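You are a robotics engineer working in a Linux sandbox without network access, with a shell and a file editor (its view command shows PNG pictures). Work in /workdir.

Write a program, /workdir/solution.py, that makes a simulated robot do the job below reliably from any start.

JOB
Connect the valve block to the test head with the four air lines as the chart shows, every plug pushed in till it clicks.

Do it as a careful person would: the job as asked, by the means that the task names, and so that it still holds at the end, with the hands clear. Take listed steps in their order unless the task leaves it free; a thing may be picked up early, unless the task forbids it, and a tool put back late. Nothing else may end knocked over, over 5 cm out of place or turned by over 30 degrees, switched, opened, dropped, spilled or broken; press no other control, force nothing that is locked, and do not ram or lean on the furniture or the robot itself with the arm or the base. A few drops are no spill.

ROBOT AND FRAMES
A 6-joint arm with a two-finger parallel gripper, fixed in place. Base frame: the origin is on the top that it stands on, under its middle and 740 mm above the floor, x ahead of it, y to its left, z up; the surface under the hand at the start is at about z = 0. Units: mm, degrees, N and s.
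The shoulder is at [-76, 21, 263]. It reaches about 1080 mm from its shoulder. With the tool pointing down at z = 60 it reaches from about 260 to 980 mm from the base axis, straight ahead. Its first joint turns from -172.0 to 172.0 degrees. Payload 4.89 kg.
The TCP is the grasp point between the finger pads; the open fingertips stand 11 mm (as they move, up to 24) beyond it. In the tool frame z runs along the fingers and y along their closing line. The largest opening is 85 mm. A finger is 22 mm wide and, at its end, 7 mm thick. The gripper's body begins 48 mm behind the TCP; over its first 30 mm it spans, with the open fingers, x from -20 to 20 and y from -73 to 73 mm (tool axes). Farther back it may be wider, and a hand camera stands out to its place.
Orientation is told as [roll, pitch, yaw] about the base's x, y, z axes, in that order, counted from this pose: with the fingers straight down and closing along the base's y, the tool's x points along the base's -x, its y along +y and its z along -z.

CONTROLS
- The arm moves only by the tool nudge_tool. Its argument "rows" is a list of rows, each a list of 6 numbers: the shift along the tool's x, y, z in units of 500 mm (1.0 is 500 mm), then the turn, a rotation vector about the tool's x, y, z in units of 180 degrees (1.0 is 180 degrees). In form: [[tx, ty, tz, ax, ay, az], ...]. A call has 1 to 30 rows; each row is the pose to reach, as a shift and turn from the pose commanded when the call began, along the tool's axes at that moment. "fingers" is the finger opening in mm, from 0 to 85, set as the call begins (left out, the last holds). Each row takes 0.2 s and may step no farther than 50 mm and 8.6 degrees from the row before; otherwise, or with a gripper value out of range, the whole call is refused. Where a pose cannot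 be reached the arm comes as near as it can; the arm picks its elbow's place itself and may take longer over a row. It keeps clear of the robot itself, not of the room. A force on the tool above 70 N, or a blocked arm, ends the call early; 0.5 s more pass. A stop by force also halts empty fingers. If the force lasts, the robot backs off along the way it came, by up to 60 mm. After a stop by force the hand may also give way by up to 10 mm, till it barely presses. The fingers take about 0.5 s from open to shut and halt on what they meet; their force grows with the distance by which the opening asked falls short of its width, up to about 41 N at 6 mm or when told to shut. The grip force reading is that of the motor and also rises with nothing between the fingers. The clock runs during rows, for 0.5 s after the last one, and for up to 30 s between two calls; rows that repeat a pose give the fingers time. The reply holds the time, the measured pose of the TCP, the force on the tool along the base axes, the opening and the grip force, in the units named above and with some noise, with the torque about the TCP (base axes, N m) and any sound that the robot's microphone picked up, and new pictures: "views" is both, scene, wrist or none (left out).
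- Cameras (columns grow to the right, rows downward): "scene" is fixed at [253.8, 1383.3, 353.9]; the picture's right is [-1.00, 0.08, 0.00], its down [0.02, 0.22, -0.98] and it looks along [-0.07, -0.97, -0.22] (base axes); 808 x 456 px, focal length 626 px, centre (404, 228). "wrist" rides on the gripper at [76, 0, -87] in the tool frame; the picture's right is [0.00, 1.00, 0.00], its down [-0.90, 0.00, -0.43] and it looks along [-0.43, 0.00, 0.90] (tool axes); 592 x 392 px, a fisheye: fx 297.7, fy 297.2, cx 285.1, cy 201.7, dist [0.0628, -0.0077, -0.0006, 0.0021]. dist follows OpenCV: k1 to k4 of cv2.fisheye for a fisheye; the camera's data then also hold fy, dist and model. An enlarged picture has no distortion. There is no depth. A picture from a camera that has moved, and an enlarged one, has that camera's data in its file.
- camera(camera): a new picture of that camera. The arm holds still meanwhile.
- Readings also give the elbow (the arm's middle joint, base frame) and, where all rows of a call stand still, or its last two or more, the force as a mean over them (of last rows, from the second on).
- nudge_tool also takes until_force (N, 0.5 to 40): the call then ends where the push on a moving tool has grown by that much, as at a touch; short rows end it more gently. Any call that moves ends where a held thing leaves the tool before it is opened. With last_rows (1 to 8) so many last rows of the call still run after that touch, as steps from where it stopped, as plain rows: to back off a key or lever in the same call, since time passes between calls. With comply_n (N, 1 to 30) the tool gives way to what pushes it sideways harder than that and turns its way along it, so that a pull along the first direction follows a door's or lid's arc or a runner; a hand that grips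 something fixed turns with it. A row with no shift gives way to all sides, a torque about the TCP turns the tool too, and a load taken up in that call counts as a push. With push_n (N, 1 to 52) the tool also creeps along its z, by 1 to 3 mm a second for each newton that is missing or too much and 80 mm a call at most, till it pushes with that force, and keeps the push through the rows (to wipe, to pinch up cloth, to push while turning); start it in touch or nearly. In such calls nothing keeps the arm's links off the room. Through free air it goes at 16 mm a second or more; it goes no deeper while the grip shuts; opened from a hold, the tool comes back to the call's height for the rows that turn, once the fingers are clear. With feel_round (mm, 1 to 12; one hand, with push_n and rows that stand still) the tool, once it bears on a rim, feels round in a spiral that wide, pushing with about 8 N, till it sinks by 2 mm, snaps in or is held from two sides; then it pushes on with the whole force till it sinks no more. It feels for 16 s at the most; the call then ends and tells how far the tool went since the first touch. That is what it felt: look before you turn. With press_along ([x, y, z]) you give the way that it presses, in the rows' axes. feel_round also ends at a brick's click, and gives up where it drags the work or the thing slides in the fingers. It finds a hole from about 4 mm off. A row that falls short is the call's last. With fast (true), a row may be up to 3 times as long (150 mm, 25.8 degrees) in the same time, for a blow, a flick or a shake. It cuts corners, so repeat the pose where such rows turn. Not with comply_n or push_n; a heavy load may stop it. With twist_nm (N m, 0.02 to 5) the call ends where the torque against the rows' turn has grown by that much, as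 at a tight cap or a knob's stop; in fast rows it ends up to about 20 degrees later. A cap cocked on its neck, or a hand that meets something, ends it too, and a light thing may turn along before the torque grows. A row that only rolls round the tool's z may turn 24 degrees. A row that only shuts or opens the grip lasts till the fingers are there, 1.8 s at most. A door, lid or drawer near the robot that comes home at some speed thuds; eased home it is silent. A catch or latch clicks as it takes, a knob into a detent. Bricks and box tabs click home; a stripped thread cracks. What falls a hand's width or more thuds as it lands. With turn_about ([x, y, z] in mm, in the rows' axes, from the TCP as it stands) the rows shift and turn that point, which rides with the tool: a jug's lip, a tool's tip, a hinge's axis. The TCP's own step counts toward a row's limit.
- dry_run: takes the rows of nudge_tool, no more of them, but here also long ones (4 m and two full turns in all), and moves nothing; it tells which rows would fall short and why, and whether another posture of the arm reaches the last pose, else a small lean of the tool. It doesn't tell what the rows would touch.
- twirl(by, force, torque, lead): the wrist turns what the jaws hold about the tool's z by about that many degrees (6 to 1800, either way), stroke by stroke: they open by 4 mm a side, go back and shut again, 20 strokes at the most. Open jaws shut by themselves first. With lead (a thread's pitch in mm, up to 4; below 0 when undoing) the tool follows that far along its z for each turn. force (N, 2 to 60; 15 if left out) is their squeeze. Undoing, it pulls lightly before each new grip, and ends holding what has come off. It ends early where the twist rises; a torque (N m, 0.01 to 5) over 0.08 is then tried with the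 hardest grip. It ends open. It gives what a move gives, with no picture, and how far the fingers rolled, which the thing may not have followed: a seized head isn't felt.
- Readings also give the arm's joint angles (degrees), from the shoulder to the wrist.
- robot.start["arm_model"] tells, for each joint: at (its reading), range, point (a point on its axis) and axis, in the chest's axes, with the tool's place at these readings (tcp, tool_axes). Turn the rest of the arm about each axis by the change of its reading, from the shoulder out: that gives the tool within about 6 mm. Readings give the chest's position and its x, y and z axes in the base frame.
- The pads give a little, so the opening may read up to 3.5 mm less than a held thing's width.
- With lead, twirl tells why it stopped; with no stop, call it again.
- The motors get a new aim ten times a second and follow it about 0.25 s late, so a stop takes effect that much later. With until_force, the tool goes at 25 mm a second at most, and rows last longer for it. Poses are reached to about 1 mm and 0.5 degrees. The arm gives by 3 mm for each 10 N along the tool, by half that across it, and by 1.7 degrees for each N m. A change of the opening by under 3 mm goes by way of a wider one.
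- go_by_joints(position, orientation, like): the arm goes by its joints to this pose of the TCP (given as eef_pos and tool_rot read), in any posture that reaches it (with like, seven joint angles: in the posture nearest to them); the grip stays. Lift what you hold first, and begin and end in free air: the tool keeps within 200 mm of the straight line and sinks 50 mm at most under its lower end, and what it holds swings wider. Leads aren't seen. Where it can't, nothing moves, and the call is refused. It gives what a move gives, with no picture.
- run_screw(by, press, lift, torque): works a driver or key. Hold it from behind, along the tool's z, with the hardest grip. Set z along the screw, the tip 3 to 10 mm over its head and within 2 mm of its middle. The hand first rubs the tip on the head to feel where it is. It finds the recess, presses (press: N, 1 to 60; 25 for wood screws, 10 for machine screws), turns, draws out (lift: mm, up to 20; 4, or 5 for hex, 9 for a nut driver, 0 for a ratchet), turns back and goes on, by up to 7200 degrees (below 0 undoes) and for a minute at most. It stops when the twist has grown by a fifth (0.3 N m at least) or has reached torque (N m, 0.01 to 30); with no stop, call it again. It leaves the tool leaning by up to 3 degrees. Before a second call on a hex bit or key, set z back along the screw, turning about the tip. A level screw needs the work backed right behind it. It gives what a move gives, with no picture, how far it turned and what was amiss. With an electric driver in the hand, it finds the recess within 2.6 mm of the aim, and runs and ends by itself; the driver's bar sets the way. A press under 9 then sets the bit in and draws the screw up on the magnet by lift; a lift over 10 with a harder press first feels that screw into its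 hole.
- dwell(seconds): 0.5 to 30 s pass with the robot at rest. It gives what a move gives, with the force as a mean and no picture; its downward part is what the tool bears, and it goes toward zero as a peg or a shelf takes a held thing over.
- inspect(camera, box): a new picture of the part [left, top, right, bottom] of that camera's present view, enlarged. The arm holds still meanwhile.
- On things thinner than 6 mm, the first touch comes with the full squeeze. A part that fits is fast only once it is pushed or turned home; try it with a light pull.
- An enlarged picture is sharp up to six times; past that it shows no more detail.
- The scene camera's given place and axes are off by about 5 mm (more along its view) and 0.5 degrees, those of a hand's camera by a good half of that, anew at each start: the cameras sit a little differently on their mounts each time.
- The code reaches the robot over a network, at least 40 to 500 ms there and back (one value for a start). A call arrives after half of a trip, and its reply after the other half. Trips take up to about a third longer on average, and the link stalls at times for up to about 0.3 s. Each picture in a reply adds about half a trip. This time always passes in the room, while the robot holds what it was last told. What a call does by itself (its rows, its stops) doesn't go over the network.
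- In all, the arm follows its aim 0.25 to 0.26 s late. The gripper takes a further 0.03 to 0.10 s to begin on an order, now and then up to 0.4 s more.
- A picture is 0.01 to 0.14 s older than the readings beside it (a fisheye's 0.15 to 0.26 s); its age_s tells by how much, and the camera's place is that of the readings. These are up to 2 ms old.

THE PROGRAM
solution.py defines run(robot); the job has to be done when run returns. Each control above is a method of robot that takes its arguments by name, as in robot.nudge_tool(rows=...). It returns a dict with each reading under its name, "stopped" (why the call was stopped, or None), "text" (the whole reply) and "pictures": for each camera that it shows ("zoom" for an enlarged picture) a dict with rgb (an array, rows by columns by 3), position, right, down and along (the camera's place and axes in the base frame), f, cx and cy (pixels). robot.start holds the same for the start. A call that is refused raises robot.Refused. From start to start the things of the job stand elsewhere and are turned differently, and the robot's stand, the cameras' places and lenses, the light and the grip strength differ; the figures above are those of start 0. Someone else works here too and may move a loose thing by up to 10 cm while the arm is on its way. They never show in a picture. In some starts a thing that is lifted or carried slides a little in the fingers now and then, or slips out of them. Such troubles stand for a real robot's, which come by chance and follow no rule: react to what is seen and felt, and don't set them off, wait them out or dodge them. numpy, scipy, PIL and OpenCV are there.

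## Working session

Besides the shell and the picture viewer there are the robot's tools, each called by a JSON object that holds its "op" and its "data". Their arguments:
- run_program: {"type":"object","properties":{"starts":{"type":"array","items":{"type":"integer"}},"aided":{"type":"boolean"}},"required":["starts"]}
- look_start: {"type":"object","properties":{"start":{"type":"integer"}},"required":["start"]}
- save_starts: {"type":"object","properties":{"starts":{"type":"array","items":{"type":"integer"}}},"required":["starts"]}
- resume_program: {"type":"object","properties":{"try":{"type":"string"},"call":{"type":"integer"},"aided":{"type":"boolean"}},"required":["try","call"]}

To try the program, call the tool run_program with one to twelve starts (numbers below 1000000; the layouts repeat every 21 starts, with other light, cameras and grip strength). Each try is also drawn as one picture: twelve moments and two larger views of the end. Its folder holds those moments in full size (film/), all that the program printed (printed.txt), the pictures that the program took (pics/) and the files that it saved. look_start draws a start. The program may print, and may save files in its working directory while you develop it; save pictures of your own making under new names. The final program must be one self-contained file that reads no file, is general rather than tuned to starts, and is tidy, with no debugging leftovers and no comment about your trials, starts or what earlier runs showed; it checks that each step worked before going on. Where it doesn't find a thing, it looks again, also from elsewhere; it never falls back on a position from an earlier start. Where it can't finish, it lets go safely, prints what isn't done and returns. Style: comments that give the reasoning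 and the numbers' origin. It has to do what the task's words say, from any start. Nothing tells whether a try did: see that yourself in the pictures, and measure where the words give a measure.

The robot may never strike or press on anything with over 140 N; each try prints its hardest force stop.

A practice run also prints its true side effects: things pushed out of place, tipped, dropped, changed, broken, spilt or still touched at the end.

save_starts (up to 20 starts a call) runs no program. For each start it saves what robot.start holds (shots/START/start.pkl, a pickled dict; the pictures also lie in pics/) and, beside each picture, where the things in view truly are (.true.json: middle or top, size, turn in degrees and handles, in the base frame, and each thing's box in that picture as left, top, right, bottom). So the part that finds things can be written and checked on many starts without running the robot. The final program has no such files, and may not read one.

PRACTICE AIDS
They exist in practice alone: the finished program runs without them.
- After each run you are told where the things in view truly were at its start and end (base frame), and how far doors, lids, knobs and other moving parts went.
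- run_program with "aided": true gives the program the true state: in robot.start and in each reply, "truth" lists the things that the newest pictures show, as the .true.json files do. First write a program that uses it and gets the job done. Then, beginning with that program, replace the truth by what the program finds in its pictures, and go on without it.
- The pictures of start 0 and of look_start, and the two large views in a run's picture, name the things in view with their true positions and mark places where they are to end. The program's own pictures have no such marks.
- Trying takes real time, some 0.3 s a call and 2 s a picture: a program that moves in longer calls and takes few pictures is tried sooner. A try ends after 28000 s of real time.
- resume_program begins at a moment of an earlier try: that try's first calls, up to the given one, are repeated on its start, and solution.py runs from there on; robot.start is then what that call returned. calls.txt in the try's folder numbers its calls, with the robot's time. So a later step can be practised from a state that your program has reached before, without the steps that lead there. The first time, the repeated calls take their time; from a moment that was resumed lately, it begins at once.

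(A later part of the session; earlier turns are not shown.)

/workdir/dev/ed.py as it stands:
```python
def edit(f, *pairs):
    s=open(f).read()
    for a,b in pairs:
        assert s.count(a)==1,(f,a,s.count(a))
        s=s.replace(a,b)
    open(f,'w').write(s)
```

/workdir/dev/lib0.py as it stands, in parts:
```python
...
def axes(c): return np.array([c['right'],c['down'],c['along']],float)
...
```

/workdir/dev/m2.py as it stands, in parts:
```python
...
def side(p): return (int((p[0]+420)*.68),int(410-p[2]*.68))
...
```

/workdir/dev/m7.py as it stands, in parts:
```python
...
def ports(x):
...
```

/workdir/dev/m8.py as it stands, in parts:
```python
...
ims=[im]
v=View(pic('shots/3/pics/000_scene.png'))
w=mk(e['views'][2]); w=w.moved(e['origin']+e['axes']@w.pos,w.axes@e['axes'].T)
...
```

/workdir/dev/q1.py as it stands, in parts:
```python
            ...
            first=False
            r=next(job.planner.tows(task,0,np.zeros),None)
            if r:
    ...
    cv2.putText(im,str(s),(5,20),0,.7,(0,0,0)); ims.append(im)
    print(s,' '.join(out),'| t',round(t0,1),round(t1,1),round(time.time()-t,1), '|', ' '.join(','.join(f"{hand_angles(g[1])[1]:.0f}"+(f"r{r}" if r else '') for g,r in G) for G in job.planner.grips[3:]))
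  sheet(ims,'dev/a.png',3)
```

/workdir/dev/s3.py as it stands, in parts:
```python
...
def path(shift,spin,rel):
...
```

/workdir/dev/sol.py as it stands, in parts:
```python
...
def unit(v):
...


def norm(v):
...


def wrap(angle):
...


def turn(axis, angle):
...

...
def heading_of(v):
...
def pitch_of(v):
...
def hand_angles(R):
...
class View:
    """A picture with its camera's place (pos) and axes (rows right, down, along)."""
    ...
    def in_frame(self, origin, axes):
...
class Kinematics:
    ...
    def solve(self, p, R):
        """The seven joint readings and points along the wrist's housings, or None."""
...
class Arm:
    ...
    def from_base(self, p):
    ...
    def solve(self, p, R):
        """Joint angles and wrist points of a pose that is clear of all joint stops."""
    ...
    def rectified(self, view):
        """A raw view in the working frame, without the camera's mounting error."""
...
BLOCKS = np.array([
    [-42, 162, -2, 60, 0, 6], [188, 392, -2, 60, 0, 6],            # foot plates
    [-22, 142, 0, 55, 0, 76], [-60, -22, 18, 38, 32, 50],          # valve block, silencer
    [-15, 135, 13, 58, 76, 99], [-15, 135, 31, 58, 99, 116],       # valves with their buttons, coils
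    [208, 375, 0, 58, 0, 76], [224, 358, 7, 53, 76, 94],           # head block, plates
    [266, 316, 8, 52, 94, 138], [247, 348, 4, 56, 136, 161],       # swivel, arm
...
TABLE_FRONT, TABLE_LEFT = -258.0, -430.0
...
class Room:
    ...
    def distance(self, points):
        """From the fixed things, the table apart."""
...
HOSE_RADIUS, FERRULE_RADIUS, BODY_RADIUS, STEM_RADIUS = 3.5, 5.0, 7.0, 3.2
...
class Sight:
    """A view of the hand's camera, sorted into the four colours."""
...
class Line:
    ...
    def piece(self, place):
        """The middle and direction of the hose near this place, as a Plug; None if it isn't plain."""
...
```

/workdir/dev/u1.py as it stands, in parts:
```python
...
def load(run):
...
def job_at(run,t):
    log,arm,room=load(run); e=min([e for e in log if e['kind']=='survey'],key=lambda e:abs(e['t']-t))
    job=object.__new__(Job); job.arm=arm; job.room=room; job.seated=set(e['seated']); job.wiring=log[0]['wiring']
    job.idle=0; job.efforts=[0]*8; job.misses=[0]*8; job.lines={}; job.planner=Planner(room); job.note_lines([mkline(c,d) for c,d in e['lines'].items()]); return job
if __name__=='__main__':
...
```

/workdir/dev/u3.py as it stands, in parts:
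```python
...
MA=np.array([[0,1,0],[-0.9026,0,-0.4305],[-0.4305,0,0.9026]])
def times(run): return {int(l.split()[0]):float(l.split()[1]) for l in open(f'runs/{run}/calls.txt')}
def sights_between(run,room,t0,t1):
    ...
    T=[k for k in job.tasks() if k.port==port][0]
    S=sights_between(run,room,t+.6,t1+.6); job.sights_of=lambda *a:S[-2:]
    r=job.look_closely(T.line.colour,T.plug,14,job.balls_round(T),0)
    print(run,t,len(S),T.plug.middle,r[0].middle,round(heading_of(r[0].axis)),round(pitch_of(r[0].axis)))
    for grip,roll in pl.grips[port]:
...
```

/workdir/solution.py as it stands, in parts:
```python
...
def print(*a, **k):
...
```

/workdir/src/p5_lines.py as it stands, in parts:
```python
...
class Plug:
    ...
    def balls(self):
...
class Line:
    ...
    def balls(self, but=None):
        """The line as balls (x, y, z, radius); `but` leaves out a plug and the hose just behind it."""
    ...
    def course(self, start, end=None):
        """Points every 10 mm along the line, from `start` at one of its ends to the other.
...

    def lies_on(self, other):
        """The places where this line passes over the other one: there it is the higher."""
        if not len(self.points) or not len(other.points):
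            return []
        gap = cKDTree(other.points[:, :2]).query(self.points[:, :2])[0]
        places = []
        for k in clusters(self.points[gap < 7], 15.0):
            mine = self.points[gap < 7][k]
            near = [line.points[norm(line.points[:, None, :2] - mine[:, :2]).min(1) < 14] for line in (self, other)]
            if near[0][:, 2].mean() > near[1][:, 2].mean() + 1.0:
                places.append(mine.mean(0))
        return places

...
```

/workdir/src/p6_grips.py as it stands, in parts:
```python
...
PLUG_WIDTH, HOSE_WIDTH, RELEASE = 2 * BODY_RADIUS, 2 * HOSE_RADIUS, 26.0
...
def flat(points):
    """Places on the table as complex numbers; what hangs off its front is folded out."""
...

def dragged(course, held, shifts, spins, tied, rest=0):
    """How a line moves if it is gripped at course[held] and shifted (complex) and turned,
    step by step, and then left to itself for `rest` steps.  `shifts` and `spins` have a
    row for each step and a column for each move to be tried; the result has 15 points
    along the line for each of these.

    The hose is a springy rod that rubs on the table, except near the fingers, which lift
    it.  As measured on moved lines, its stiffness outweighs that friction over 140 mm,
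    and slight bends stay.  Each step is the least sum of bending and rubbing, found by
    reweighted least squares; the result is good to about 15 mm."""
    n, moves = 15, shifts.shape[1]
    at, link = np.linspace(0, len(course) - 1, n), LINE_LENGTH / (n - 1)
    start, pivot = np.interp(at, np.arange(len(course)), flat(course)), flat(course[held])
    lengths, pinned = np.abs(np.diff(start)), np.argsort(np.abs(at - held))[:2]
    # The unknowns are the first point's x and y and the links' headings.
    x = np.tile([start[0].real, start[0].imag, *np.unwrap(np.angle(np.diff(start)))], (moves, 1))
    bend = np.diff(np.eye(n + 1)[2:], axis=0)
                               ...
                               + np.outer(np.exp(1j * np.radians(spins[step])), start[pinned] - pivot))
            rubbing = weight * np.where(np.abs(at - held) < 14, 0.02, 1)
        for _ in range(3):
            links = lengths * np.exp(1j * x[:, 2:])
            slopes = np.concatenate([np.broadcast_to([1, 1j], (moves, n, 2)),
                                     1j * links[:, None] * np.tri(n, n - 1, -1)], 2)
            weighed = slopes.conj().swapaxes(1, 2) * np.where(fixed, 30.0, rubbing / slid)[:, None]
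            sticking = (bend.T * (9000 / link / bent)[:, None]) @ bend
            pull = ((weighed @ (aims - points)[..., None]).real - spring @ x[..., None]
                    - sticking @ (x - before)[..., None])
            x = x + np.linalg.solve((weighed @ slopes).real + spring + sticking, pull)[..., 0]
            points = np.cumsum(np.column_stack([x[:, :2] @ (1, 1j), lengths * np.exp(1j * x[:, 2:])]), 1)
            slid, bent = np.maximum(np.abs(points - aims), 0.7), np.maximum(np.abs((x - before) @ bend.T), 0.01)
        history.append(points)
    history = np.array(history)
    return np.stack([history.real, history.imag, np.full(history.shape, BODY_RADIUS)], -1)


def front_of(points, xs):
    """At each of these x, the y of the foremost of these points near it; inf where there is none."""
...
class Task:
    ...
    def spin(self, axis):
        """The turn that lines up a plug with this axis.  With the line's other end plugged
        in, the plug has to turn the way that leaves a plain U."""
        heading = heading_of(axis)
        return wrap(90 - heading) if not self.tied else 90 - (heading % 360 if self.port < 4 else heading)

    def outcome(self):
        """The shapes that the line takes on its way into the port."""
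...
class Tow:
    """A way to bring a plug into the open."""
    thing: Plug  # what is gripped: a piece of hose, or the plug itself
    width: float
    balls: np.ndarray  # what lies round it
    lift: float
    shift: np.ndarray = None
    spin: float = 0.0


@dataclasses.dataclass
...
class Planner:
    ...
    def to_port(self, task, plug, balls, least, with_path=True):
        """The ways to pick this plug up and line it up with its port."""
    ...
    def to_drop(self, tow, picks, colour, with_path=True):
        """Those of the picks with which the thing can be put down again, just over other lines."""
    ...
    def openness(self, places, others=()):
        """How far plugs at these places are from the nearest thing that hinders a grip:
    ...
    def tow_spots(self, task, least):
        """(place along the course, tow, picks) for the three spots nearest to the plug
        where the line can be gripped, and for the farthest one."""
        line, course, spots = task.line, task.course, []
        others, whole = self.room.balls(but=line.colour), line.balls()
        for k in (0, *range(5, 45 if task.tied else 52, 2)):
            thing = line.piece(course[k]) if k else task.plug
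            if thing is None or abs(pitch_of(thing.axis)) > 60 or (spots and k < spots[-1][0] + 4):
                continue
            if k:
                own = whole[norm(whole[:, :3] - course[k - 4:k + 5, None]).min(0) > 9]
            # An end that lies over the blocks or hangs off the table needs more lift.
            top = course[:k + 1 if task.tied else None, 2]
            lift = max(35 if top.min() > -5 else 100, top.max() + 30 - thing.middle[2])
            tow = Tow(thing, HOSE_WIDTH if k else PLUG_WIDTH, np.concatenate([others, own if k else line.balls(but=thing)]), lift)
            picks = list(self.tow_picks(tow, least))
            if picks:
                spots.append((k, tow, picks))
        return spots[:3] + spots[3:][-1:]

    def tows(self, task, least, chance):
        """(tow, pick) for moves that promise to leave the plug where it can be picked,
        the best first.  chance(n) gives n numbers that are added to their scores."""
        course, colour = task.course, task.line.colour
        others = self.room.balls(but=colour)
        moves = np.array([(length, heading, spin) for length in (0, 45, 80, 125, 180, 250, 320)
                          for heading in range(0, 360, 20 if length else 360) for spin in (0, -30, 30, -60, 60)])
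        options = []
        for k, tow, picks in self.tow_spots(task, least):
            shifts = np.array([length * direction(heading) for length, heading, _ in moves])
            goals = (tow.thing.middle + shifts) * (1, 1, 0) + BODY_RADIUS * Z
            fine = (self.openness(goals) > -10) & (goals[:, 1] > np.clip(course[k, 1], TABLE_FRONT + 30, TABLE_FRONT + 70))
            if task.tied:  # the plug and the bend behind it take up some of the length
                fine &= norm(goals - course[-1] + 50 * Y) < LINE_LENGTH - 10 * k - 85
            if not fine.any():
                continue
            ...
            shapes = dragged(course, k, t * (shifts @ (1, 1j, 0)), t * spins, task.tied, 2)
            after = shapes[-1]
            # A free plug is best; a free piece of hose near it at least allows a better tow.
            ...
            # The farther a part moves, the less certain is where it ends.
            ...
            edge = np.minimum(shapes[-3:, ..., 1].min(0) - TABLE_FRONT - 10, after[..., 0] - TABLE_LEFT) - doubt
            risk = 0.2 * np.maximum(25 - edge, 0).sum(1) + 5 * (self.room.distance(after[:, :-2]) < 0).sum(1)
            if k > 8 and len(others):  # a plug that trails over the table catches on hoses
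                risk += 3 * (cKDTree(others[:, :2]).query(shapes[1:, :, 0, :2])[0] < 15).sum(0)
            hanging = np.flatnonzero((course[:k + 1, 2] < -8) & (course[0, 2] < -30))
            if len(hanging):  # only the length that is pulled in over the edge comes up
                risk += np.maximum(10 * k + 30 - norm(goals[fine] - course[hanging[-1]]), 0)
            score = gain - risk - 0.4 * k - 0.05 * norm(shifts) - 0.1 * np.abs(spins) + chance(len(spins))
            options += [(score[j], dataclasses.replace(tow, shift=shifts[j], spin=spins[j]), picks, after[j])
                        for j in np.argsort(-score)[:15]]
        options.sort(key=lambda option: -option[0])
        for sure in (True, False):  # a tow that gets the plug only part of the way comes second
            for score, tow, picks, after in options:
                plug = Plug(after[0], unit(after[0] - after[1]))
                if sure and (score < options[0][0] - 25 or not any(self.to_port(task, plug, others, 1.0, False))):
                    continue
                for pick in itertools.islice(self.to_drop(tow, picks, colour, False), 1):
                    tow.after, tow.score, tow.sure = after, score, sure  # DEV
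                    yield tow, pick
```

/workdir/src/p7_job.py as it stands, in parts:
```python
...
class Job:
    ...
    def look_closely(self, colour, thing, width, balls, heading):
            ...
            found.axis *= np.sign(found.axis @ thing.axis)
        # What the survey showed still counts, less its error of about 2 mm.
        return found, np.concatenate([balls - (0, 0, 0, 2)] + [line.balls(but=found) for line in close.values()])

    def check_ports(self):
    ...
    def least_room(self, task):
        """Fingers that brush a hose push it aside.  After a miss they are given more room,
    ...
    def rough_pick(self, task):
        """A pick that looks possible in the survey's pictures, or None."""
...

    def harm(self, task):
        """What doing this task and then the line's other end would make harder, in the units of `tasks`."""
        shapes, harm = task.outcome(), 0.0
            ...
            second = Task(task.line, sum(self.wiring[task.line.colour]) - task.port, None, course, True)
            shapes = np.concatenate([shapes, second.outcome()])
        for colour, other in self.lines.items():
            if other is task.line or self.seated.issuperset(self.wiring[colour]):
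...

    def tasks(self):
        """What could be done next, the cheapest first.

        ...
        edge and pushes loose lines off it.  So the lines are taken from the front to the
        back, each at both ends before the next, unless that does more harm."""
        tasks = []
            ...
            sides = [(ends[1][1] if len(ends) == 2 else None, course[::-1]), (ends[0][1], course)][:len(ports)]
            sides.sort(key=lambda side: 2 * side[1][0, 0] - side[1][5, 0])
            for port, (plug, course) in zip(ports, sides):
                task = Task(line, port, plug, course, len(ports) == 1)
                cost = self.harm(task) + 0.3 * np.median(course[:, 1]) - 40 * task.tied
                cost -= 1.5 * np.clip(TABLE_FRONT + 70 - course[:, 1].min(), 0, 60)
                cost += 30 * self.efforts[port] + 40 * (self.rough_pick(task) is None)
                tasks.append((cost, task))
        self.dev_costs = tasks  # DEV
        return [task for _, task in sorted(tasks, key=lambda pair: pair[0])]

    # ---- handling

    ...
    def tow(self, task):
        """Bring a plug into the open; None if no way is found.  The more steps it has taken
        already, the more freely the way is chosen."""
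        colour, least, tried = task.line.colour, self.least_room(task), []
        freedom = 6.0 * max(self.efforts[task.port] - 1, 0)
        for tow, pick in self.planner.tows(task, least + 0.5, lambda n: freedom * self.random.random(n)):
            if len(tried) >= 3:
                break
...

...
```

```bash
cd /workdir; ls runs/028_start22/pics | wc -l;  ls runs/028_start22/pics | tail -8; sed -n 85,100p runs/028_start22/calls.txt | tr '\n' ';'; ls runs/028_start22/pics | grep "^09.*png"; cat runs/028_start22/pics/003_wrist.json
```

```text
248
523_wrist.json
523_wrist.png
525_wrist.json
525_wrist.png
527_wrist.json
527_wrist.png
529_wrist.json
529_wrist.png
85 112.8 s nudge_tool;86 113.3 s dry_run;87 113.4 s dry_run;88 113.5 s dry_run;89 113.6 s dry_run;90 113.8 s dry_run;91 113.9 s dry_run;92 114.0 s dry_run;93 119.0 s nudge_tool;94 120.6 s nudge_tool;95 123.1 s dry_run;96 125.7 s nudge_tool;97 126.1 s dry_run;98 127.8 s nudge_tool;99 129.3 s dry_run;100 133.0 s nudge_tool;090_wrist.png
091_zoom.png
099_wrist.png
{"position": [403.4, 484.2, 291.2], "right": [1.0, 0.0003, -0.0021], "down": [0.002, -0.5139, 0.8579], "along": [-0.0008, -0.8579, -0.5139], "f": 297.7, "cx": 285.1, "cy": 201.7, "fy": 297.2, "dist": [0.0628, -0.0077, -0.0006, 0.0021], "model": "fisheye", "age_s": 0.177}
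```

```bash
cd /workdir; ls runs/028_start22/pics | grep png | sed 's/_wrist.png/w/; s/_zoom.png/z/; s/_scene.png/s/' | tr '\n' ' '; wc -l runs/028_start22/calls.txt; grep inspect runs/028_start22/calls.txt | cut -d' ' -f1 | tr '\n' ' '
```

```text
000s 000w 001z 003w 004z 006w 009w 010z 012w 014w 016z 018w 020w 022z 024w 026w 037w 039w 042w 052w 053z 067w 072w 074w 077w 079w 090w 091z 099w 101w 112w 114w 117w 119w 122w 141w 144w 146w 148w 151w 160w 161z 175w 177w 180w 184w 187w 203w 205w 207w 209w 212w 220w 221z 236w 238w 240w 242w 244w 253w 254z 263w 265w 267w 284w 287w 289w 291w 304w 306w 308w 310w 313w 321w 322z 336w 338w 340w 342w 344w 356w 358w 360w 364w 366w 379w 381w 383w 385w 387w 389w 391w 410w 413w 415w 417w 420w 422w 424w 436w 439w 441w 443w 445w 447w 449w 462w 464w 466w 468w 470w 479w 480z 489w 491w 500w 502w 504w 513w 514z 523w 525w 527w 529w 480 runs/028_start22/calls.txt
1 4 9 14 19 45 76 136 189 219 283 433 465 
```

```bash
cd /workdir; python - <<'E'
import sys; sys.path.insert(0,'dev')
from ed import edit
s=open('dev/u3.py').read()
a=s.index('def times'); b=s.index('RGB=')
s=s[:a]+'''def mksight(f,room):
    raw=View(pic(f)); v0=raw.in_frame(room.arm.origin,room.arm.axes); R=v0.axes.T@MA; p=v0.pos-R@[76,0,-87.]
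    return Sight(room.arm.rectified(raw),room,(p,R),85)
def listing(run,room):
    out=[]
    for f in sorted(glob.glob(f'runs/{run}/pics/*_wrist.json'),key=lambda f:int(os.path.basename(f).split('_')[0])):
        out.append((f[:-5]+'.png',room.arm.from_base(json.load(open(f))['position'])))
    return out
def close_pair(run,room,target,nth=0):
    L=listing(run,room); ok=[any(abs(p[2]-target[2]-h)<3 and min(abs(norm((p-target)[:2])/h-np.hypot(*c)) for c in ((0.3, 0.15), (0.05, 0.15), (0.55, 0.15), (0.3, 0.6), (-0.2, 0.6)))<0.02 for h in (190,260,340)) for f,p in L]
    k=[k for k in range(len(L)-1) if ok[k] and ok[k+1]][nth]
    return [mksight(L[j][0],room) for j in (k,k+1)],[os.path.basename(L[j][0]) for j in (k,k+1)]
'''+s[b:]
s=s.replace("S=sights_between(run,room,t+.6,t1+.6);","S,names=close_pair(run,room,T.plug.middle);").replace("print(run,t,len(S),","print(run,t,names,")
open('dev/u3.py','w').write(s)
E
python dev/u3.py
```

```text
028_start22 121 ['114_wrist.png', '117_wrist.png'] [ 500. -116.    7.] [ 500. -116.    7.] 0 0
     -30 -7.6 False [[454.0, -123.0, 63.0, 4.0], [453.0, -122.0, 60.0, 4.0], [456.0, -124.0, 66.0, 4.0]] True
     38 -9.7 False [[451.0, -121.0, 57.0, 4.0], [453.0, -122.0, 60.0, 4.0], [454.0, -123.0, 63.0, 4.0]] True
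     -42 -9.3 False [[451.0, -121.0, 57.0, 4.0], [447.0, -119.0, 51.0, 4.0], [453.0, -122.0, 60.0, 4.0]] True
028_start22 354 ['284_wrist.png', '287_wrist.png'] [493. -98.   7.] [494. -98.   7.] 33 0
     26 -11.7 False [[474.0, -136.0, 81.0, 4.0], [467.0, -131.0, 63.0, 4.0], [472.0, -136.0, 78.0, 4.0]] True
     -18 -11.7 False [[474.0, -136.0, 81.0, 4.0], [472.0, -136.0, 78.0, 4.0], [474.0, -135.0, 78.0, 4.0]] True
     -30 -11.6 False [[466.0, -132.0, 60.0, 4.0], [474.0, -136.0, 81.0, 4.0], [467.0, -131.0, 63.0, 4.0]] True
028_start22 517 ['385_wrist.png', '387_wrist.png'] [ 335. -151.    7.] [ 335. -152.    7.] -5 0
     30 -6.1 True [[299.0, -121.0, 48.0, 4.0], [302.0, -126.0, 57.0, 4.0], [299.0, -122.0, 48.0, 4.0]] True
     -30 -6.1 True [[299.0, -121.0, 48.0, 4.0], [302.0, -126.0, 57.0, 4.0], [299.0, -122.0, 48.0, 4.0]] True
     42 -9.5 False [[297.0, -118.0, 42.0, 4.0], [297.0, -119.0, 42.0, 4.0], [299.0, -120.0, 45.0, 4.0]] True
     -42 -9.5 False [[297.0, -118.0, 42.0, 4.0], [297.0, -119.0, 42.0, 4.0], [299.0, -120.0, 45.0, 4.0]] True
028_start24 78 ['069_wrist.png', '072_wrist.png'] [ 485. -208.    7.] [ 483. -209.    7.] 2 0
     30 12.0 False [[438.0, -210.0, 5.0, 4.0], [438.0, -210.0, 4.0, 4.0], [439.0, -153.0, 7.0, 7.0]] True
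     -30 12.0 False [[438.0, -210.0, 5.0, 4.0], [438.0, -210.0, 4.0, 4.0], [439.0, -153.0, 7.0, 7.0]] True
028_start24 278 ['214_wrist.png', '216_wrist.png'] [348. -95.   7.] [347. -95.   7.] 11 0
     26 -18.6 False [[257.0, -124.0, 147.0, 4.0], [256.0, -123.0, 147.0, 4.0], [257.0, -129.0, 141.0, 4.0]] True
     -30 -28.6 False [[257.0, -124.0, 147.0, 4.0], [256.0, -123.0, 147.0, 4.0], [256.0, -129.0, 141.0, 4.0]] True
     38 -36.7 False [[243.0, -118.0, 141.0, 4.0], [243.0, -119.0, 141.0, 4.0], [242.0, -122.0, 135.0, 4.0]] True
     -42 -34.1 False [[242.0, -122.0, 135.0, 4.0], [243.0, -119.0, 141.0, 4.0], [241.0, -123.0, 135.0, 4.0]] True
028_start24 476 ['342_wrist.png', '344_wrist.png'] [ 315. -169.    7.] [ 314. -170.    7.] -11 0
     -34 -7.9 True [[291.0, -139.0, 48.0, 4.0], [291.0, -143.0, 48.0, 4.0], [290.0, -136.0, 45.0, 4.0]] TrueTraceback (most recent call last):
  File "/workdir/dev/u3.py", line 25, in <module>
    print(run,t,names,T.plug.middle,r[0].middle,round(heading_of(r[0].axis)),round(pitch_of(r[0].axis)))
                                    ~^^^
TypeError: 'NoneType' object is not subscriptable
```

```bash
cd /workdir; cp -r src bak/src_v4; python - <<'E'
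import sys; sys.path.insert(0,'dev')
from ed import edit
edit('src/p5_lines.py',
('''    def lies_on(self, other):''','''    @functools.lru_cache(32)
    def lies_on(self, other):'''))
edit('src/p6_grips.py',
('''        """The turn that lines up a plug with this axis.  With the line's other end plugged
        in, the plug has to turn the way that leaves a plain U."""
        heading = heading_of(axis)
        return wrap(90 - heading) if not self.tied else 90 - (heading % 360 if self.port < 4 else heading)
''','''        """The turn that lines up a plug with this axis.  Where it is nearly a half turn,
        it goes the way that leaves the line as a plain U."""
        usual = -30 if self.port < 4 else 30
        return usual + wrap(90 - heading_of(axis) - usual)

    def shut_in(self):
        """Whether this end lies on the blocks, behind them, or so close in front of them that
        plugs in the ports would cover it."""
        return -45 < self.course[0, 0] < 395 and self.course[0, 1] > -50
'''),
('''    shift: np.ndarray = None
    spin: float = 0.0
''','''    shift: np.ndarray = None
    spin: float = 0.0
    score: float = 0.0  # 40 at best
'''),
('''    def tows(self, task, least, chance):
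        """(tow, pick) for moves that promise to leave the plug where it can be picked,
        the best first.  chance(n) gives n numbers that are added to their scores."""
''','''    def tows(self, task, least, price):
        """(tow, pick) for moves that promise to leave the plug where it can be picked, the
        best first.  price(shapes) is taken off the score of a move with these shapes."""
'''),
('''for spin in (0, -30, 30, -60, 60)])
''','''for spin in (0, -30, 30, -60, 60)][1:])
'''),
('''            risk = 0.2 * np.maximum(25 - edge, 0).sum(1) + 5 * (self.room.distance(after[:, :-2]) < 0).sum(1)
''','''            risk = 0.2 * np.maximum(25 - edge, 0).sum(1)
            # The model lets the hose pass through the blocks, where it would really be held up.
            inside = self.room.distance(shapes[::2, :, :-2]) < -4
            risk += 5 * (inside.any(0) & ~inside[0]).sum(1)
            if not task.tied:  # the other plug has to be gripped too
                risk += 0.4 * np.maximum(self.openness(course[-1]) - self.openness(after[:, -1]), 0)
'''),
('''            score = gain - risk - 0.4 * k - 0.05 * norm(shifts) - 0.1 * np.abs(spins) + chance(len(spins))
            options += [(score[j], dataclasses.replace(tow, shift=shifts[j], spin=spins[j]), picks, after[j])
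                        for j in np.argsort(-score)[:15]]
        options.sort(key=lambda option: -option[0])
        for sure in (True, False):  # a tow that gets the plug only part of the way comes second
            for score, tow, picks, after in options:
                plug = Plug(after[0], unit(after[0] - after[1]))
                if sure and (score < options[0][0] - 25 or not any(self.to_port(task, plug, others, 1.0, False))):
                    continue
                for pick in itertools.islice(self.to_drop(tow, picks, colour, False), 1):
                    tow.after, tow.score, tow.sure = after, score, sure  # DEV
                    yield tow, pick
''','''            score = gain - risk - 0.4 * k - 0.05 * norm(shifts) - 0.1 * np.abs(spins)
            for j in np.argsort(-score)[:25]:
                move = dataclasses.replace(tow, shift=shifts[j], spin=spins[j], score=score[j] - price(shapes[:, j]))
                # A tow that gets the plug only part of the way has to be followed by another.
                plug = Plug(after[j, 0], unit(after[j, 0] - after[j, 1]))
                sure = any(self.to_port(task, plug, others, 1.0, False))
                move.score -= 25 * (not sure)
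                move.after, move.sure = after[j], sure  # DEV
                options.append((move, picks))
        for tow, picks in sorted(options, key=lambda option: -option[0].score):
            for pick in itertools.islice(self.to_drop(tow, picks, colour, False), 1):
                yield tow, pick
'''))
edit('src/p7_job.py',
('''        # What the survey showed still counts, less its error of about 2 mm.
        return found, np.concatenate([balls - (0, 0, 0, 2)] + [line.balls(but=found) for line in close.values()])
''','''        # Two views can't tell the height of a hose that runs the way the camera has moved,
        # so what seems to be in the air counts only if the survey showed it too.
        near = np.concatenate([line.balls(but=found) for line in close.values()])
        near = near[(near[:, 2] < 15) | (cKDTree(balls[:, :3]).query(near[:, :3])[0] < 6)]
        # What the survey showed still counts, less its error of about 2 mm.
        return found, np.concatenate([balls - (0, 0, 0, 2), near])
'''),
('''    def harm(self, task):
        """What doing''','''    def loose_lines(self, but):
        return [line for colour, line in self.lines.items()
                if line is not but and not self.seated.issuperset(self.wiring[colour])]

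    def jostling(self, task, shapes):
        """How much the other loose lines are upset if this one takes these shapes in turn."""
        harm = 0.0
        for other in self.loose_lines(but=task.line):
            # A line that lies in front is pushed toward the edge, unless this one rides over it.
            lying = other.points[other.points[:, 2] < 12]
            before, after = (front_of(points, lying[:, 0]) for points in (task.course, shapes))
            pushed = (lying[:, 1] < before + 3) & (before < np.inf) & (after - HOSE_WIDTH < lying[:, 1])
            push = 0.2 * (lying[pushed, 1] - after[pushed]) + 2 * np.maximum(TABLE_FRONT + 90 - after[pushed], 0)
            harm += push.max(initial=0) * (0.2 if task.line.lies_on(other) else 1)
            # A line that lies on this one is dragged along.
            under = [norm(shapes[0] - place).argmin() for place in other.lies_on(task.line)]
            harm += 0.3 * norm(shapes[:, under] - shapes[0, under]).max(initial=0)
            # A plug under a hose can't be gripped.
            harm += sum(20 for plug in other.plugs if plug.middle[2] < 25 and norm(shapes[-1] - plug.middle).min() < 30)
        return harm

    def tows(self, task):
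        """The ways to tow this end.  The more steps it has taken already, the more freely they are chosen."""
        freedom = 6.0 * max(self.efforts[task.port] - 1, 0)
        return self.planner.tows(task, self.least_room(task) + 0.5,
                                 lambda shapes: 0.5 * self.jostling(task, shapes) - freedom * self.random.random())

    def harm(self, task):
        """What doing'''),
('''            shapes = np.concatenate([shapes, second.outcome()])
''','''            shapes = np.concatenate([shapes, second.outcome()[:, ::-1]])
        return harm + self.jostling(task, shapes)
@@@'''),
('''            sides.sort(key=lambda side: 2 * side[1][0, 0] - side[1][5, 0])
''','''            # The left end goes to the valve block; of a line that is bent to a U already,
            # the end that is on the left once the U faces the ports.
            bend = np.degrees(np.diff(np.unwrap(np.angle(np.diff(flat(course[::5]))))).sum())
            sides.sort(key=lambda side: (abs(bend) > 130 and (side[1] is course) != (bend > 0),
                                         2 * side[1][0, 0] - side[1][5, 0]))
'''),
('''                cost = self.harm(task) + 0.3 * np.median(course[:, 1]) - 40 * task.tied
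                cost -= 1.5 * np.clip(TABLE_FRONT + 70 - course[:, 1].min(), 0, 60)
                cost += 30 * self.efforts[port] + 40 * (self.rough_pick(task) is None)
                tasks.append((cost, task))
''','''                cost = self.harm(task) + 0.3 * np.median(course[:, 1]) - 40 * task.tied
                if task.shut_in():
                    cost = min(cost, 0) - 150 + 50 * any(other.lies_on(line) for other in self.loose_lines(but=line))
                cost -= 1.5 * np.clip(TABLE_FRONT + 70 - course[:, 1].min(), 0, 60)
                if self.rough_pick(task) is None:
                    cost += 65 - min(next((tow.score for tow, _ in self.tows(task)), -100), 25)
                tasks.append((cost + 30 * self.efforts[port], task))
'''),
('''        back, each at both ends before the next, unless that does more harm."""''',
'''        back, each at both ends before the next, unless that does more harm.  Before that,
        plugs are brought out of places where they would be shut in, upper lines first."""'''),
('''        """Bring a plug into the open; None if no way is found.  The more steps it has taken
        already, the more freely the way is chosen."""
        colour, least, tried = task.line.colour, self.least_room(task), []
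        freedom = 6.0 * max(self.efforts[task.port] - 1, 0)
        for tow, pick in self.planner.tows(task, least + 0.5, lambda n: freedom * self.random.random(n)):
''','''        """Bring a plug into the open; None if no way is found."""
        colour, least, tried = task.line.colour, self.least_room(task), []
        for tow, pick in self.tows(task):
'''))
s=open('src/p7_job.py').read()
a=s.index('@@@'); b=s.index('\n    def tasks(self)')
open('src/p7_job.py','w').write(s[:a]+s[b:])
s=open('dev/q1.py').read().replace("job.planner.tows(task,0,np.zeros)","job.tows(task)").replace("job.idle=0;","job.idle=0; job.random=np.random.default_rng(0);").replace(""", '|', ' '.join(','.join(f"{hand_angles(g[1])[1]:.0f}"+(f"r{r}" if r else '') for g,r in G) for G in job.planner.grips[3:]))""",", [round(c) for c,_ in sorted(job.dev_costs,key=lambda p:p[0])[:4]])")
open('dev/q1.py','w').write(s)
s=open('dev/t1.py').read().replace("job.planner.tows(task,0,np.zeros)","job.tows(task)"); open('dev/t1.py','w').write(s)
s=open('dev/u1.py').read().replace("job.idle=0;","job.idle=0; job.random=np.random.default_rng(0);"); open('dev/u1.py','w').write(s)
E
time python dev/q1.py
```

```text
0 y4:-18/12.0 y1:18/12.0 r5:-18/12.0 g7:- [[-34. -29.] 0 s28 True] | t 0.3 6.4 5.6 [-49, 88, 274, 313]
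1 y4:-18/3.6 y1:18/12.0 b6:-42/4.5 b0:- [[-117.   43.] 0 s27 True] | t 0.3 13.3 3.9 [-46, 24, 119, 221]
2 r5:-18/1.7 g2:- [NO TOW] r3:18/12.0 b6:-30/12.0 | t 0.3 11.8 0.7 [-77, 15, 121, 162]
3 y1:18/5.1 b6:26/12.0 y4:- [[-192.  161.] -30 s-1 True] r5:26/12.0 | t 0.2 4.7 2.8 [64, 189, 208, 217]
4 r5:-18/2.1 b6:-30/5.5 b0:18/12.0 y1:18/2.6 | t 0.3 3.2 0.1 [-27, 125, 129, 180]
5 r5:-18/4.7 r3:18/4.6 y1:18/12.0 g7:- [[42. 15.] 30 s33 True] | t 0.3 13.0 4.8 [27, 88, 134, 323]
6 b0:- [[-125.    0.] 30 s24 True] y4:-18/12.0 r5:- y1:18/12.0 | t 0.3 10.4 3.5 [-109, -58, -47, 24]
7 y1:18/12.0 g7:- [[45.  0.] -30 s12 True] y4:-18/12.0 r5:-18/4.5 | t 0.3 4.6 4.2 [-87, -47, 62, 230]
8 y1:- [[-180.    0.] 30 s-8 True] g7:- r5:- r3:18/12.0 | t 0.3 12.6 3.3 [-77, -32, 61, 142]
9 y4:-18/12.0 r5:- [[ 23. -39.] 60 s-75 False] y1:18/12.0 b0:18/12.0 | t 0.4 5.5 1.9 [-46, 40, 143, 262]
10 r5:- [[-14.  79.] 0 s36 True] y1:18/12.0 r3:18/6.3 b0:18/5.0 | t 0.3 7.3 6.8 [10, 75, 158, 227]
11 y1:18/3.1 y4:-18/12.0 r5:-18/5.7 b6:-30/9.8 | t 0.3 4.4 0.2 [-91, 82, 184, 207]
12 y4:- [[ 40. -69.] -30 s-0 True] b6:-30/0.4 b0:18/12.0 r5:-18/12.0 | t 0.3 8.5 4.0 [-35, 11, 23, 94]
13 r5:- [[61. 51.] 30 s31 True] r3:18/12.0 y1:- b6:-30/3.6 | t 0.3 14.8 5.2 [0, 115, 192, 219]
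14 g7:- [[80.  0.] -30 s28 True] y1:18/12.0 y4:-18/12.0 r5:-18/10.8 | t 0.3 7.9 4.5 [-110, -85, 111, 201]
15 y4:-18/8.4 y1:18/11.2 r5:-18/9.7 r3:18/10.6 | t 0.3 8.4 0.1 [12, 51, 169, 313]
16 r3:18/12.0 b6:-30/12.0 r5:- [[42. 15.] -30 s29 True] b0:18/12.0 | t 0.2 14.3 6.0 [62, 82, 101, 167]
17 y4:- [[0. 0.] -60 s1 True] r3:- b6:-30/12.0 r5:-18/12.0 | t 0.3 13.1 3.5 [-116, 33, 145, 157]
18 y4:- [[ 14. -79.] -60 s-16 True] r5:-18/12.0 r3:- g7:- | t 0.3 14.1 3.7 [-19, 106, 193, 319]
19 g7:- [[ 96. -80.] -30 s11 True] r3:18/12.0 y1:- r5:-18/10.7 | t 0.3 12.7 4.0 [-96, -91, -37, 37]
20 y1:18/12.0 y4:-18/12.0 g7:- [[ 14. -79.] -30 s21 True] g2:18/12.0 | t 0.3 13.4 4.7 [-46, 20, 250, 364]
real	4m46.152s
user	4m45.118s
sys	0m0.498s
```

View /workdir/dev/a.png

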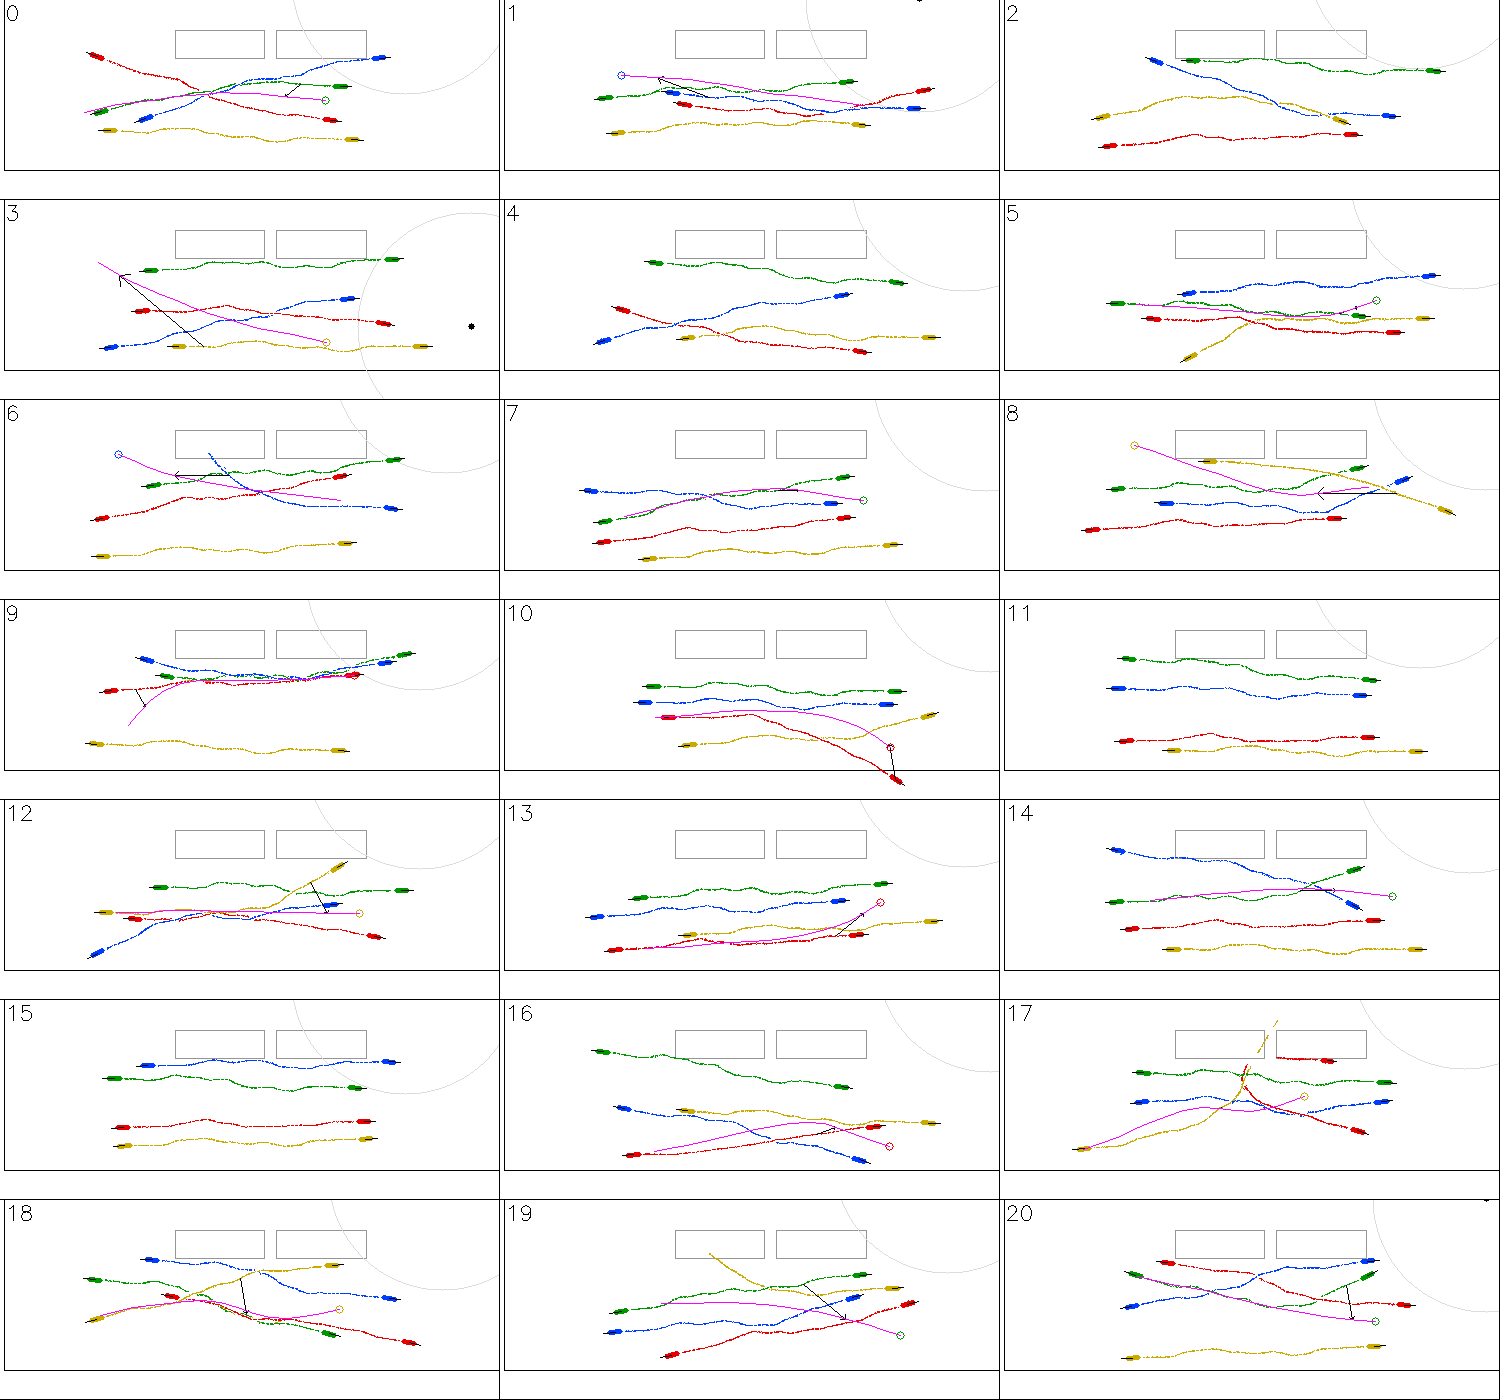

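```bash
cd /workdir; python - <<'E'
import sys; sys.path.insert(0,'dev')
from ed import edit
edit('src/p6_grips.py',
('''def dragged(course, held''','''def against_blocks(points, before):
    """How deep places on the table (complex) have got into the blocks since they were at
    `before`, and the way out.  What was deep inside already lies on top of a block."""
    ways = np.array([-1, 1, -1j, 1j])
    sides = BLOCKS[[2, 6], :4] * (-1, 1, -1, 1) + HOSE_RADIUS
    out, earlier = ((p[..., None, None] * ways.conj()).real - sides for p in (points, before))
    side = earlier.argmax(-1)
    depth = -np.take_along_axis(out, side[..., None], -1)[..., 0] * ((out.max(-1) < 0) & (earlier.max(-1) > -15))
    return depth.sum(-1), (ways[side] * (depth > 0)).sum(-1)


def dragged(course, held'''),
('''            pull = ((weighed @ (aims - points)[..., None]).real - spring @ x[..., None]
                    - sticking @ (x - before)[..., None])
            x = x + np.linalg.solve((weighed @ slopes).real + spring + sticking, pull)[..., 0]
''','''            depth, way = against_blocks(points, aims)
            outward = (way.conj()[..., None] * slopes).real.swapaxes(1, 2)
            pull = ((weighed @ (aims - points)[..., None]).real - spring @ x[..., None]
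                    - sticking @ (x - before)[..., None] + 5 * outward @ depth[..., None])
            stiffness = (weighed @ slopes).real + spring + sticking + 5 * outward @ outward.swapaxes(1, 2)
            x = x + np.linalg.solve(stiffness, pull)[..., 0]
'''),
('''    and slight bends stay.  Each step''','''    and slight bends stay.  It slides along the blocks.  Each step'''),
('''            # The model lets the hose pass through the blocks, where it would really be held up.
            inside = self.room.distance(shapes[::2, :, :-2]) < -4
            risk += 5 * (inside.any(0) & ~inside[0]).sum(1)
''','''            inside = self.room.distance(shapes[::2, :, :-2]) < -2  # a hose that is bent round a block may snag
            risk += 10 * (inside.any(0) & ~inside[0]).sum(1)
'''),
('''        for k in (0, *range(5, 45 if task.tied else 52, 2)):
            thing = line.piece(course[k]) if k else task.plug
            if thing is None or abs(pitch_of(thing.axis)) > 60 or (spots and k < spots[-1][0] + 4):
                continue
            if k:
                own = whole[norm(whole[:, :3] - course[k - 4:k + 5, None]).min(0) > 9]
''','''        for k in (0, *range(5, 45, 2)) if task.tied else (0, *range(5, 52, 2), len(course) - 1):
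            if 0 < k < len(course) - 1:
                thing, width = line.piece(course[k]), HOSE_WIDTH
                own = whole[norm(whole[:, :3] - course[k - 4:k + 5, None]).min(0) > 9]
            else:
                thing, width = next((plug for plug in line.plugs if norm(plug.middle - course[k]) < 1), None), PLUG_WIDTH
                own = line.balls(but=thing)
            if thing is None or abs(pitch_of(thing.axis)) > 60 or (spots and k < spots[-1][0] + 4):
                continue
'''),
('''            tow = Tow(thing, HOSE_WIDTH if k else PLUG_WIDTH, np.concatenate([others, own if k else line.balls(but=thing)]), lift)
''','''            tow = Tow(thing, width, np.concatenate([others, own]), lift)
'''),
('''            for j in np.argsort(-score)[:25]:
                move = dataclasses.replace(tow, shift=shifts[j], spin=spins[j], score=score[j] - price(shapes[:, j]))
                # A tow that gets the plug only part of the way has to be followed by another.
                plug = Plug(after[j, 0], unit(after[j, 0] - after[j, 1]))
                sure = any(self.to_port(task, plug, others, 1.0, False))
                move.score -= 25 * (not sure)
                move.after, move.sure = after[j], sure  # DEV
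                options.append((move, picks))
        for tow, picks in sorted(options, key=lambda option: -option[0].score):
            for pick in itertools.islice(self.to_drop(tow, picks, colour, False), 1):
                yield tow, pick
''','''            options += [(dataclasses.replace(tow, shift=shifts[j], spin=spins[j], score=score[j] - price(shapes[:, j])),
                         picks, after[j]) for j in np.argsort(-score)[:25]]
        checked = set()
        while options:
            tow, picks, after = options.pop(np.argmax([option[0].score for option in options]))
            plug = Plug(after[0], unit(after[0] - after[1]))
            if id(tow) in checked or any(self.to_port(task, plug, others, 1.0, False)):
                for pick in itertools.islice(self.to_drop(tow, picks, colour, False), 1):
                    tow.after, tow.sure = after, id(tow) not in checked  # DEV
                    yield tow, pick
            else:  # it gets the plug only part of the way, and would need a second tow
                tow.score -= 25
                checked.add(id(tow))
                options.append((tow, picks, after))
'''))
s=open('src/p6_grips.py').read()
s=s.replace('''        checked = set()
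        while options:''','''        while options:''').replace("if id(tow) in checked or any(","if tow.partial or any(").replace("after, id(tow) not in checked  # DEV","after, not tow.partial  # DEV").replace('''            else:  # it gets the plug only part of the way, and would need a second tow
                tow.score -= 25
                checked.add(id(tow))
                options.append((tow, picks, after))
''','''            else:
                options.append((dataclasses.replace(tow, score=tow.score - 25, partial=True), picks, after))
''').replace('''    score: float = 0.0  # 40 at best
''','''    score: float = 0.0  # 40 at best
    partial: bool = False  # whether a second tow will be needed
''')
open('src/p6_grips.py','w').write(s)
edit('src/p7_job.py',
('''                if task.shut_in():
                    cost = min(cost, 0) - 150 + 50 * any(other.lies_on(line) for other in self.loose_lines(but=line))
                cost -= 1.5 * np.clip(TABLE_FRONT + 70 - course[:, 1].min(), 0, 60)
                if self.rough_pick(task) is None:
                    cost += 65 - min(next((tow.score for tow, _ in self.tows(task)), -100), 25)
                tasks.append((cost + 30 * self.efforts[port], task))
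        self.dev_costs = tasks  # DEV
        return [task for _, task in sorted(tasks, key=lambda pair: pair[0])]
''','''                if task.shut_in():
                    cost = 50 * any(other.lies_on(line) for other in self.loose_lines(but=line)) - 240
                cost -= 1.5 * np.clip(TABLE_FRONT + 70 - course[:, 1].min(), 0, 60)
                tasks.append((cost + 30 * self.efforts[port], task))
        # A tow adds to the cost, the more the poorer it is.  It takes long to plan,
        # so that is done only for tasks that could still come first.
        priced = []
        for cost, task in sorted(tasks, key=lambda pair: pair[0]):
            if self.rough_pick(task) is None:
                cost += 40
                if all(cost < other for other, _ in priced):
                    cost += 2 * max(20 - next((tow.score for tow, _ in self.tows(task)), -100), 0)
            priced.append((cost, task))
        self.dev_costs = priced  # DEV
        return [task for _, task in sorted(priced, key=lambda pair: pair[0])]
'''))
E
time python dev/q1.py
```

```text
0 y4:-18/12.0 y1:18/12.0 r5:-18/12.0 g7:- [[-34. -29.] 0 s28 True] | t 0.3 0.9 2.8 [-49, 88, 274, 313]
1 y4:-18/3.6 y1:18/12.0 b6:-42/4.5 b0:- [[-117.   43.] 0 s27 True] | t 0.2 0.6 2.4 [-46, 24, 119, 221]
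2 g2:- [[-169.  -62.] -30 s-13 True] r5:-18/1.7 r3:18/12.0 b6:-30/12.0 | t 0.3 1.9 1.3 [-134, -77, 121, 162]
3 y1:18/5.1 y4:- [[-192.  161.] -30 s-8 True] b6:26/12.0 r5:26/12.0 | t 0.3 0.7 1.5 [64, 181, 189, 217]
4 r5:-18/2.1 b6:-30/5.5 b0:18/12.0 y1:18/2.6 | t 0.3 0.8 0.1 [-27, 125, 129, 180]
5 r5:-18/4.7 r3:18/4.6 y1:18/12.0 g7:- [[42. 15.] 30 s33 True] | t 0.4 0.9 2.6 [27, 88, 134, 323]
6 b0:- [[-125.    0.] 30 s24 True] r5:- y4:-18/12.0 y1:18/12.0 | t 0.3 3.3 2.4 [-200, -150, -58, 24]
7 g7:- [[45.  0.] -30 s12 True] y1:18/12.0 y4:-18/12.0 r5:-18/4.5 | t 0.3 3.1 2.6 [-135, -87, 62, 230]
8 y1:- [[-180.    0.] 30 s-0 True] g7:- r5:- r3:18/12.0 | t 0.3 3.2 2.6 [-159, -150, 61, 142]
9 y4:-18/12.0 r5:- [[ 23. -39.] 60 s-75 False] y1:18/12.0 b6:- | t 0.2 3.0 2.6 [-46, 39, 143, 195]
10 r5:- [[-14.  79.] 0 s36 True] y1:18/12.0 r3:18/6.3 b0:18/5.0 | t 0.3 3.2 2.3 [10, 75, 158, 227]
11 y1:18/3.1 y4:-18/12.0 r5:-18/5.7 b6:-30/9.8 | t 0.3 0.7 0.1 [-91, 82, 184, 207]
12 y4:- [[ 40. -69.] -30 s-0 True] b6:-30/0.4 b0:18/12.0 r5:-18/12.0 | t 0.3 2.8 2.2 [-110, 11, 23, 94]
13 r5:- [[61. 51.] 30 s31 True] r3:18/12.0 y1:- b6:-30/3.6 | t 0.3 2.4 2.0 [0, 115, 192, 219]
14 g7:- [[80.  0.] -30 s28 True] y1:18/12.0 y4:-18/12.0 r5:-18/10.8 | t 0.3 2.9 2.5 [-200, -85, 111, 201]
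15 y4:-18/8.4 y1:18/11.2 r5:-18/9.7 r3:18/10.6 | t 0.2 0.6 0.2 [12, 51, 169, 313]
16 r3:18/12.0 b6:-30/12.0 r5:- [[42. 15.] -30 s29 True] b0:18/12.0 | t 0.4 2.6 2.0 [62, 82, 101, 167]
17 y4:- [[  8. -44.] -60 s-4 True] r3:- b6:-30/12.0 r5:-18/12.0 | t 0.2 2.4 1.9 [-182, -150, 145, 147]
18 y4:- [[ 14. -79.] -60 s-16 True] r5:-18/12.0 r3:- g7:- | t 0.3 2.9 2.0 [-77, 106, 170, 302]
19 g7:- [[ 96. -80.] -30 s11 True] y1:- r3:18/12.0 r5:-18/10.7 | t 0.2 2.7 2.2 [-181, -150, -91, 37]
20 y1:18/12.0 y4:-18/12.0 g7:- [[ 14. -79.] -30 s21 True] g2:18/12.0 | t 0.3 0.8 2.7 [-46, 20, 246, 364]
real	1m30.954s
user	1m30.559s
sys	0m0.437s
```

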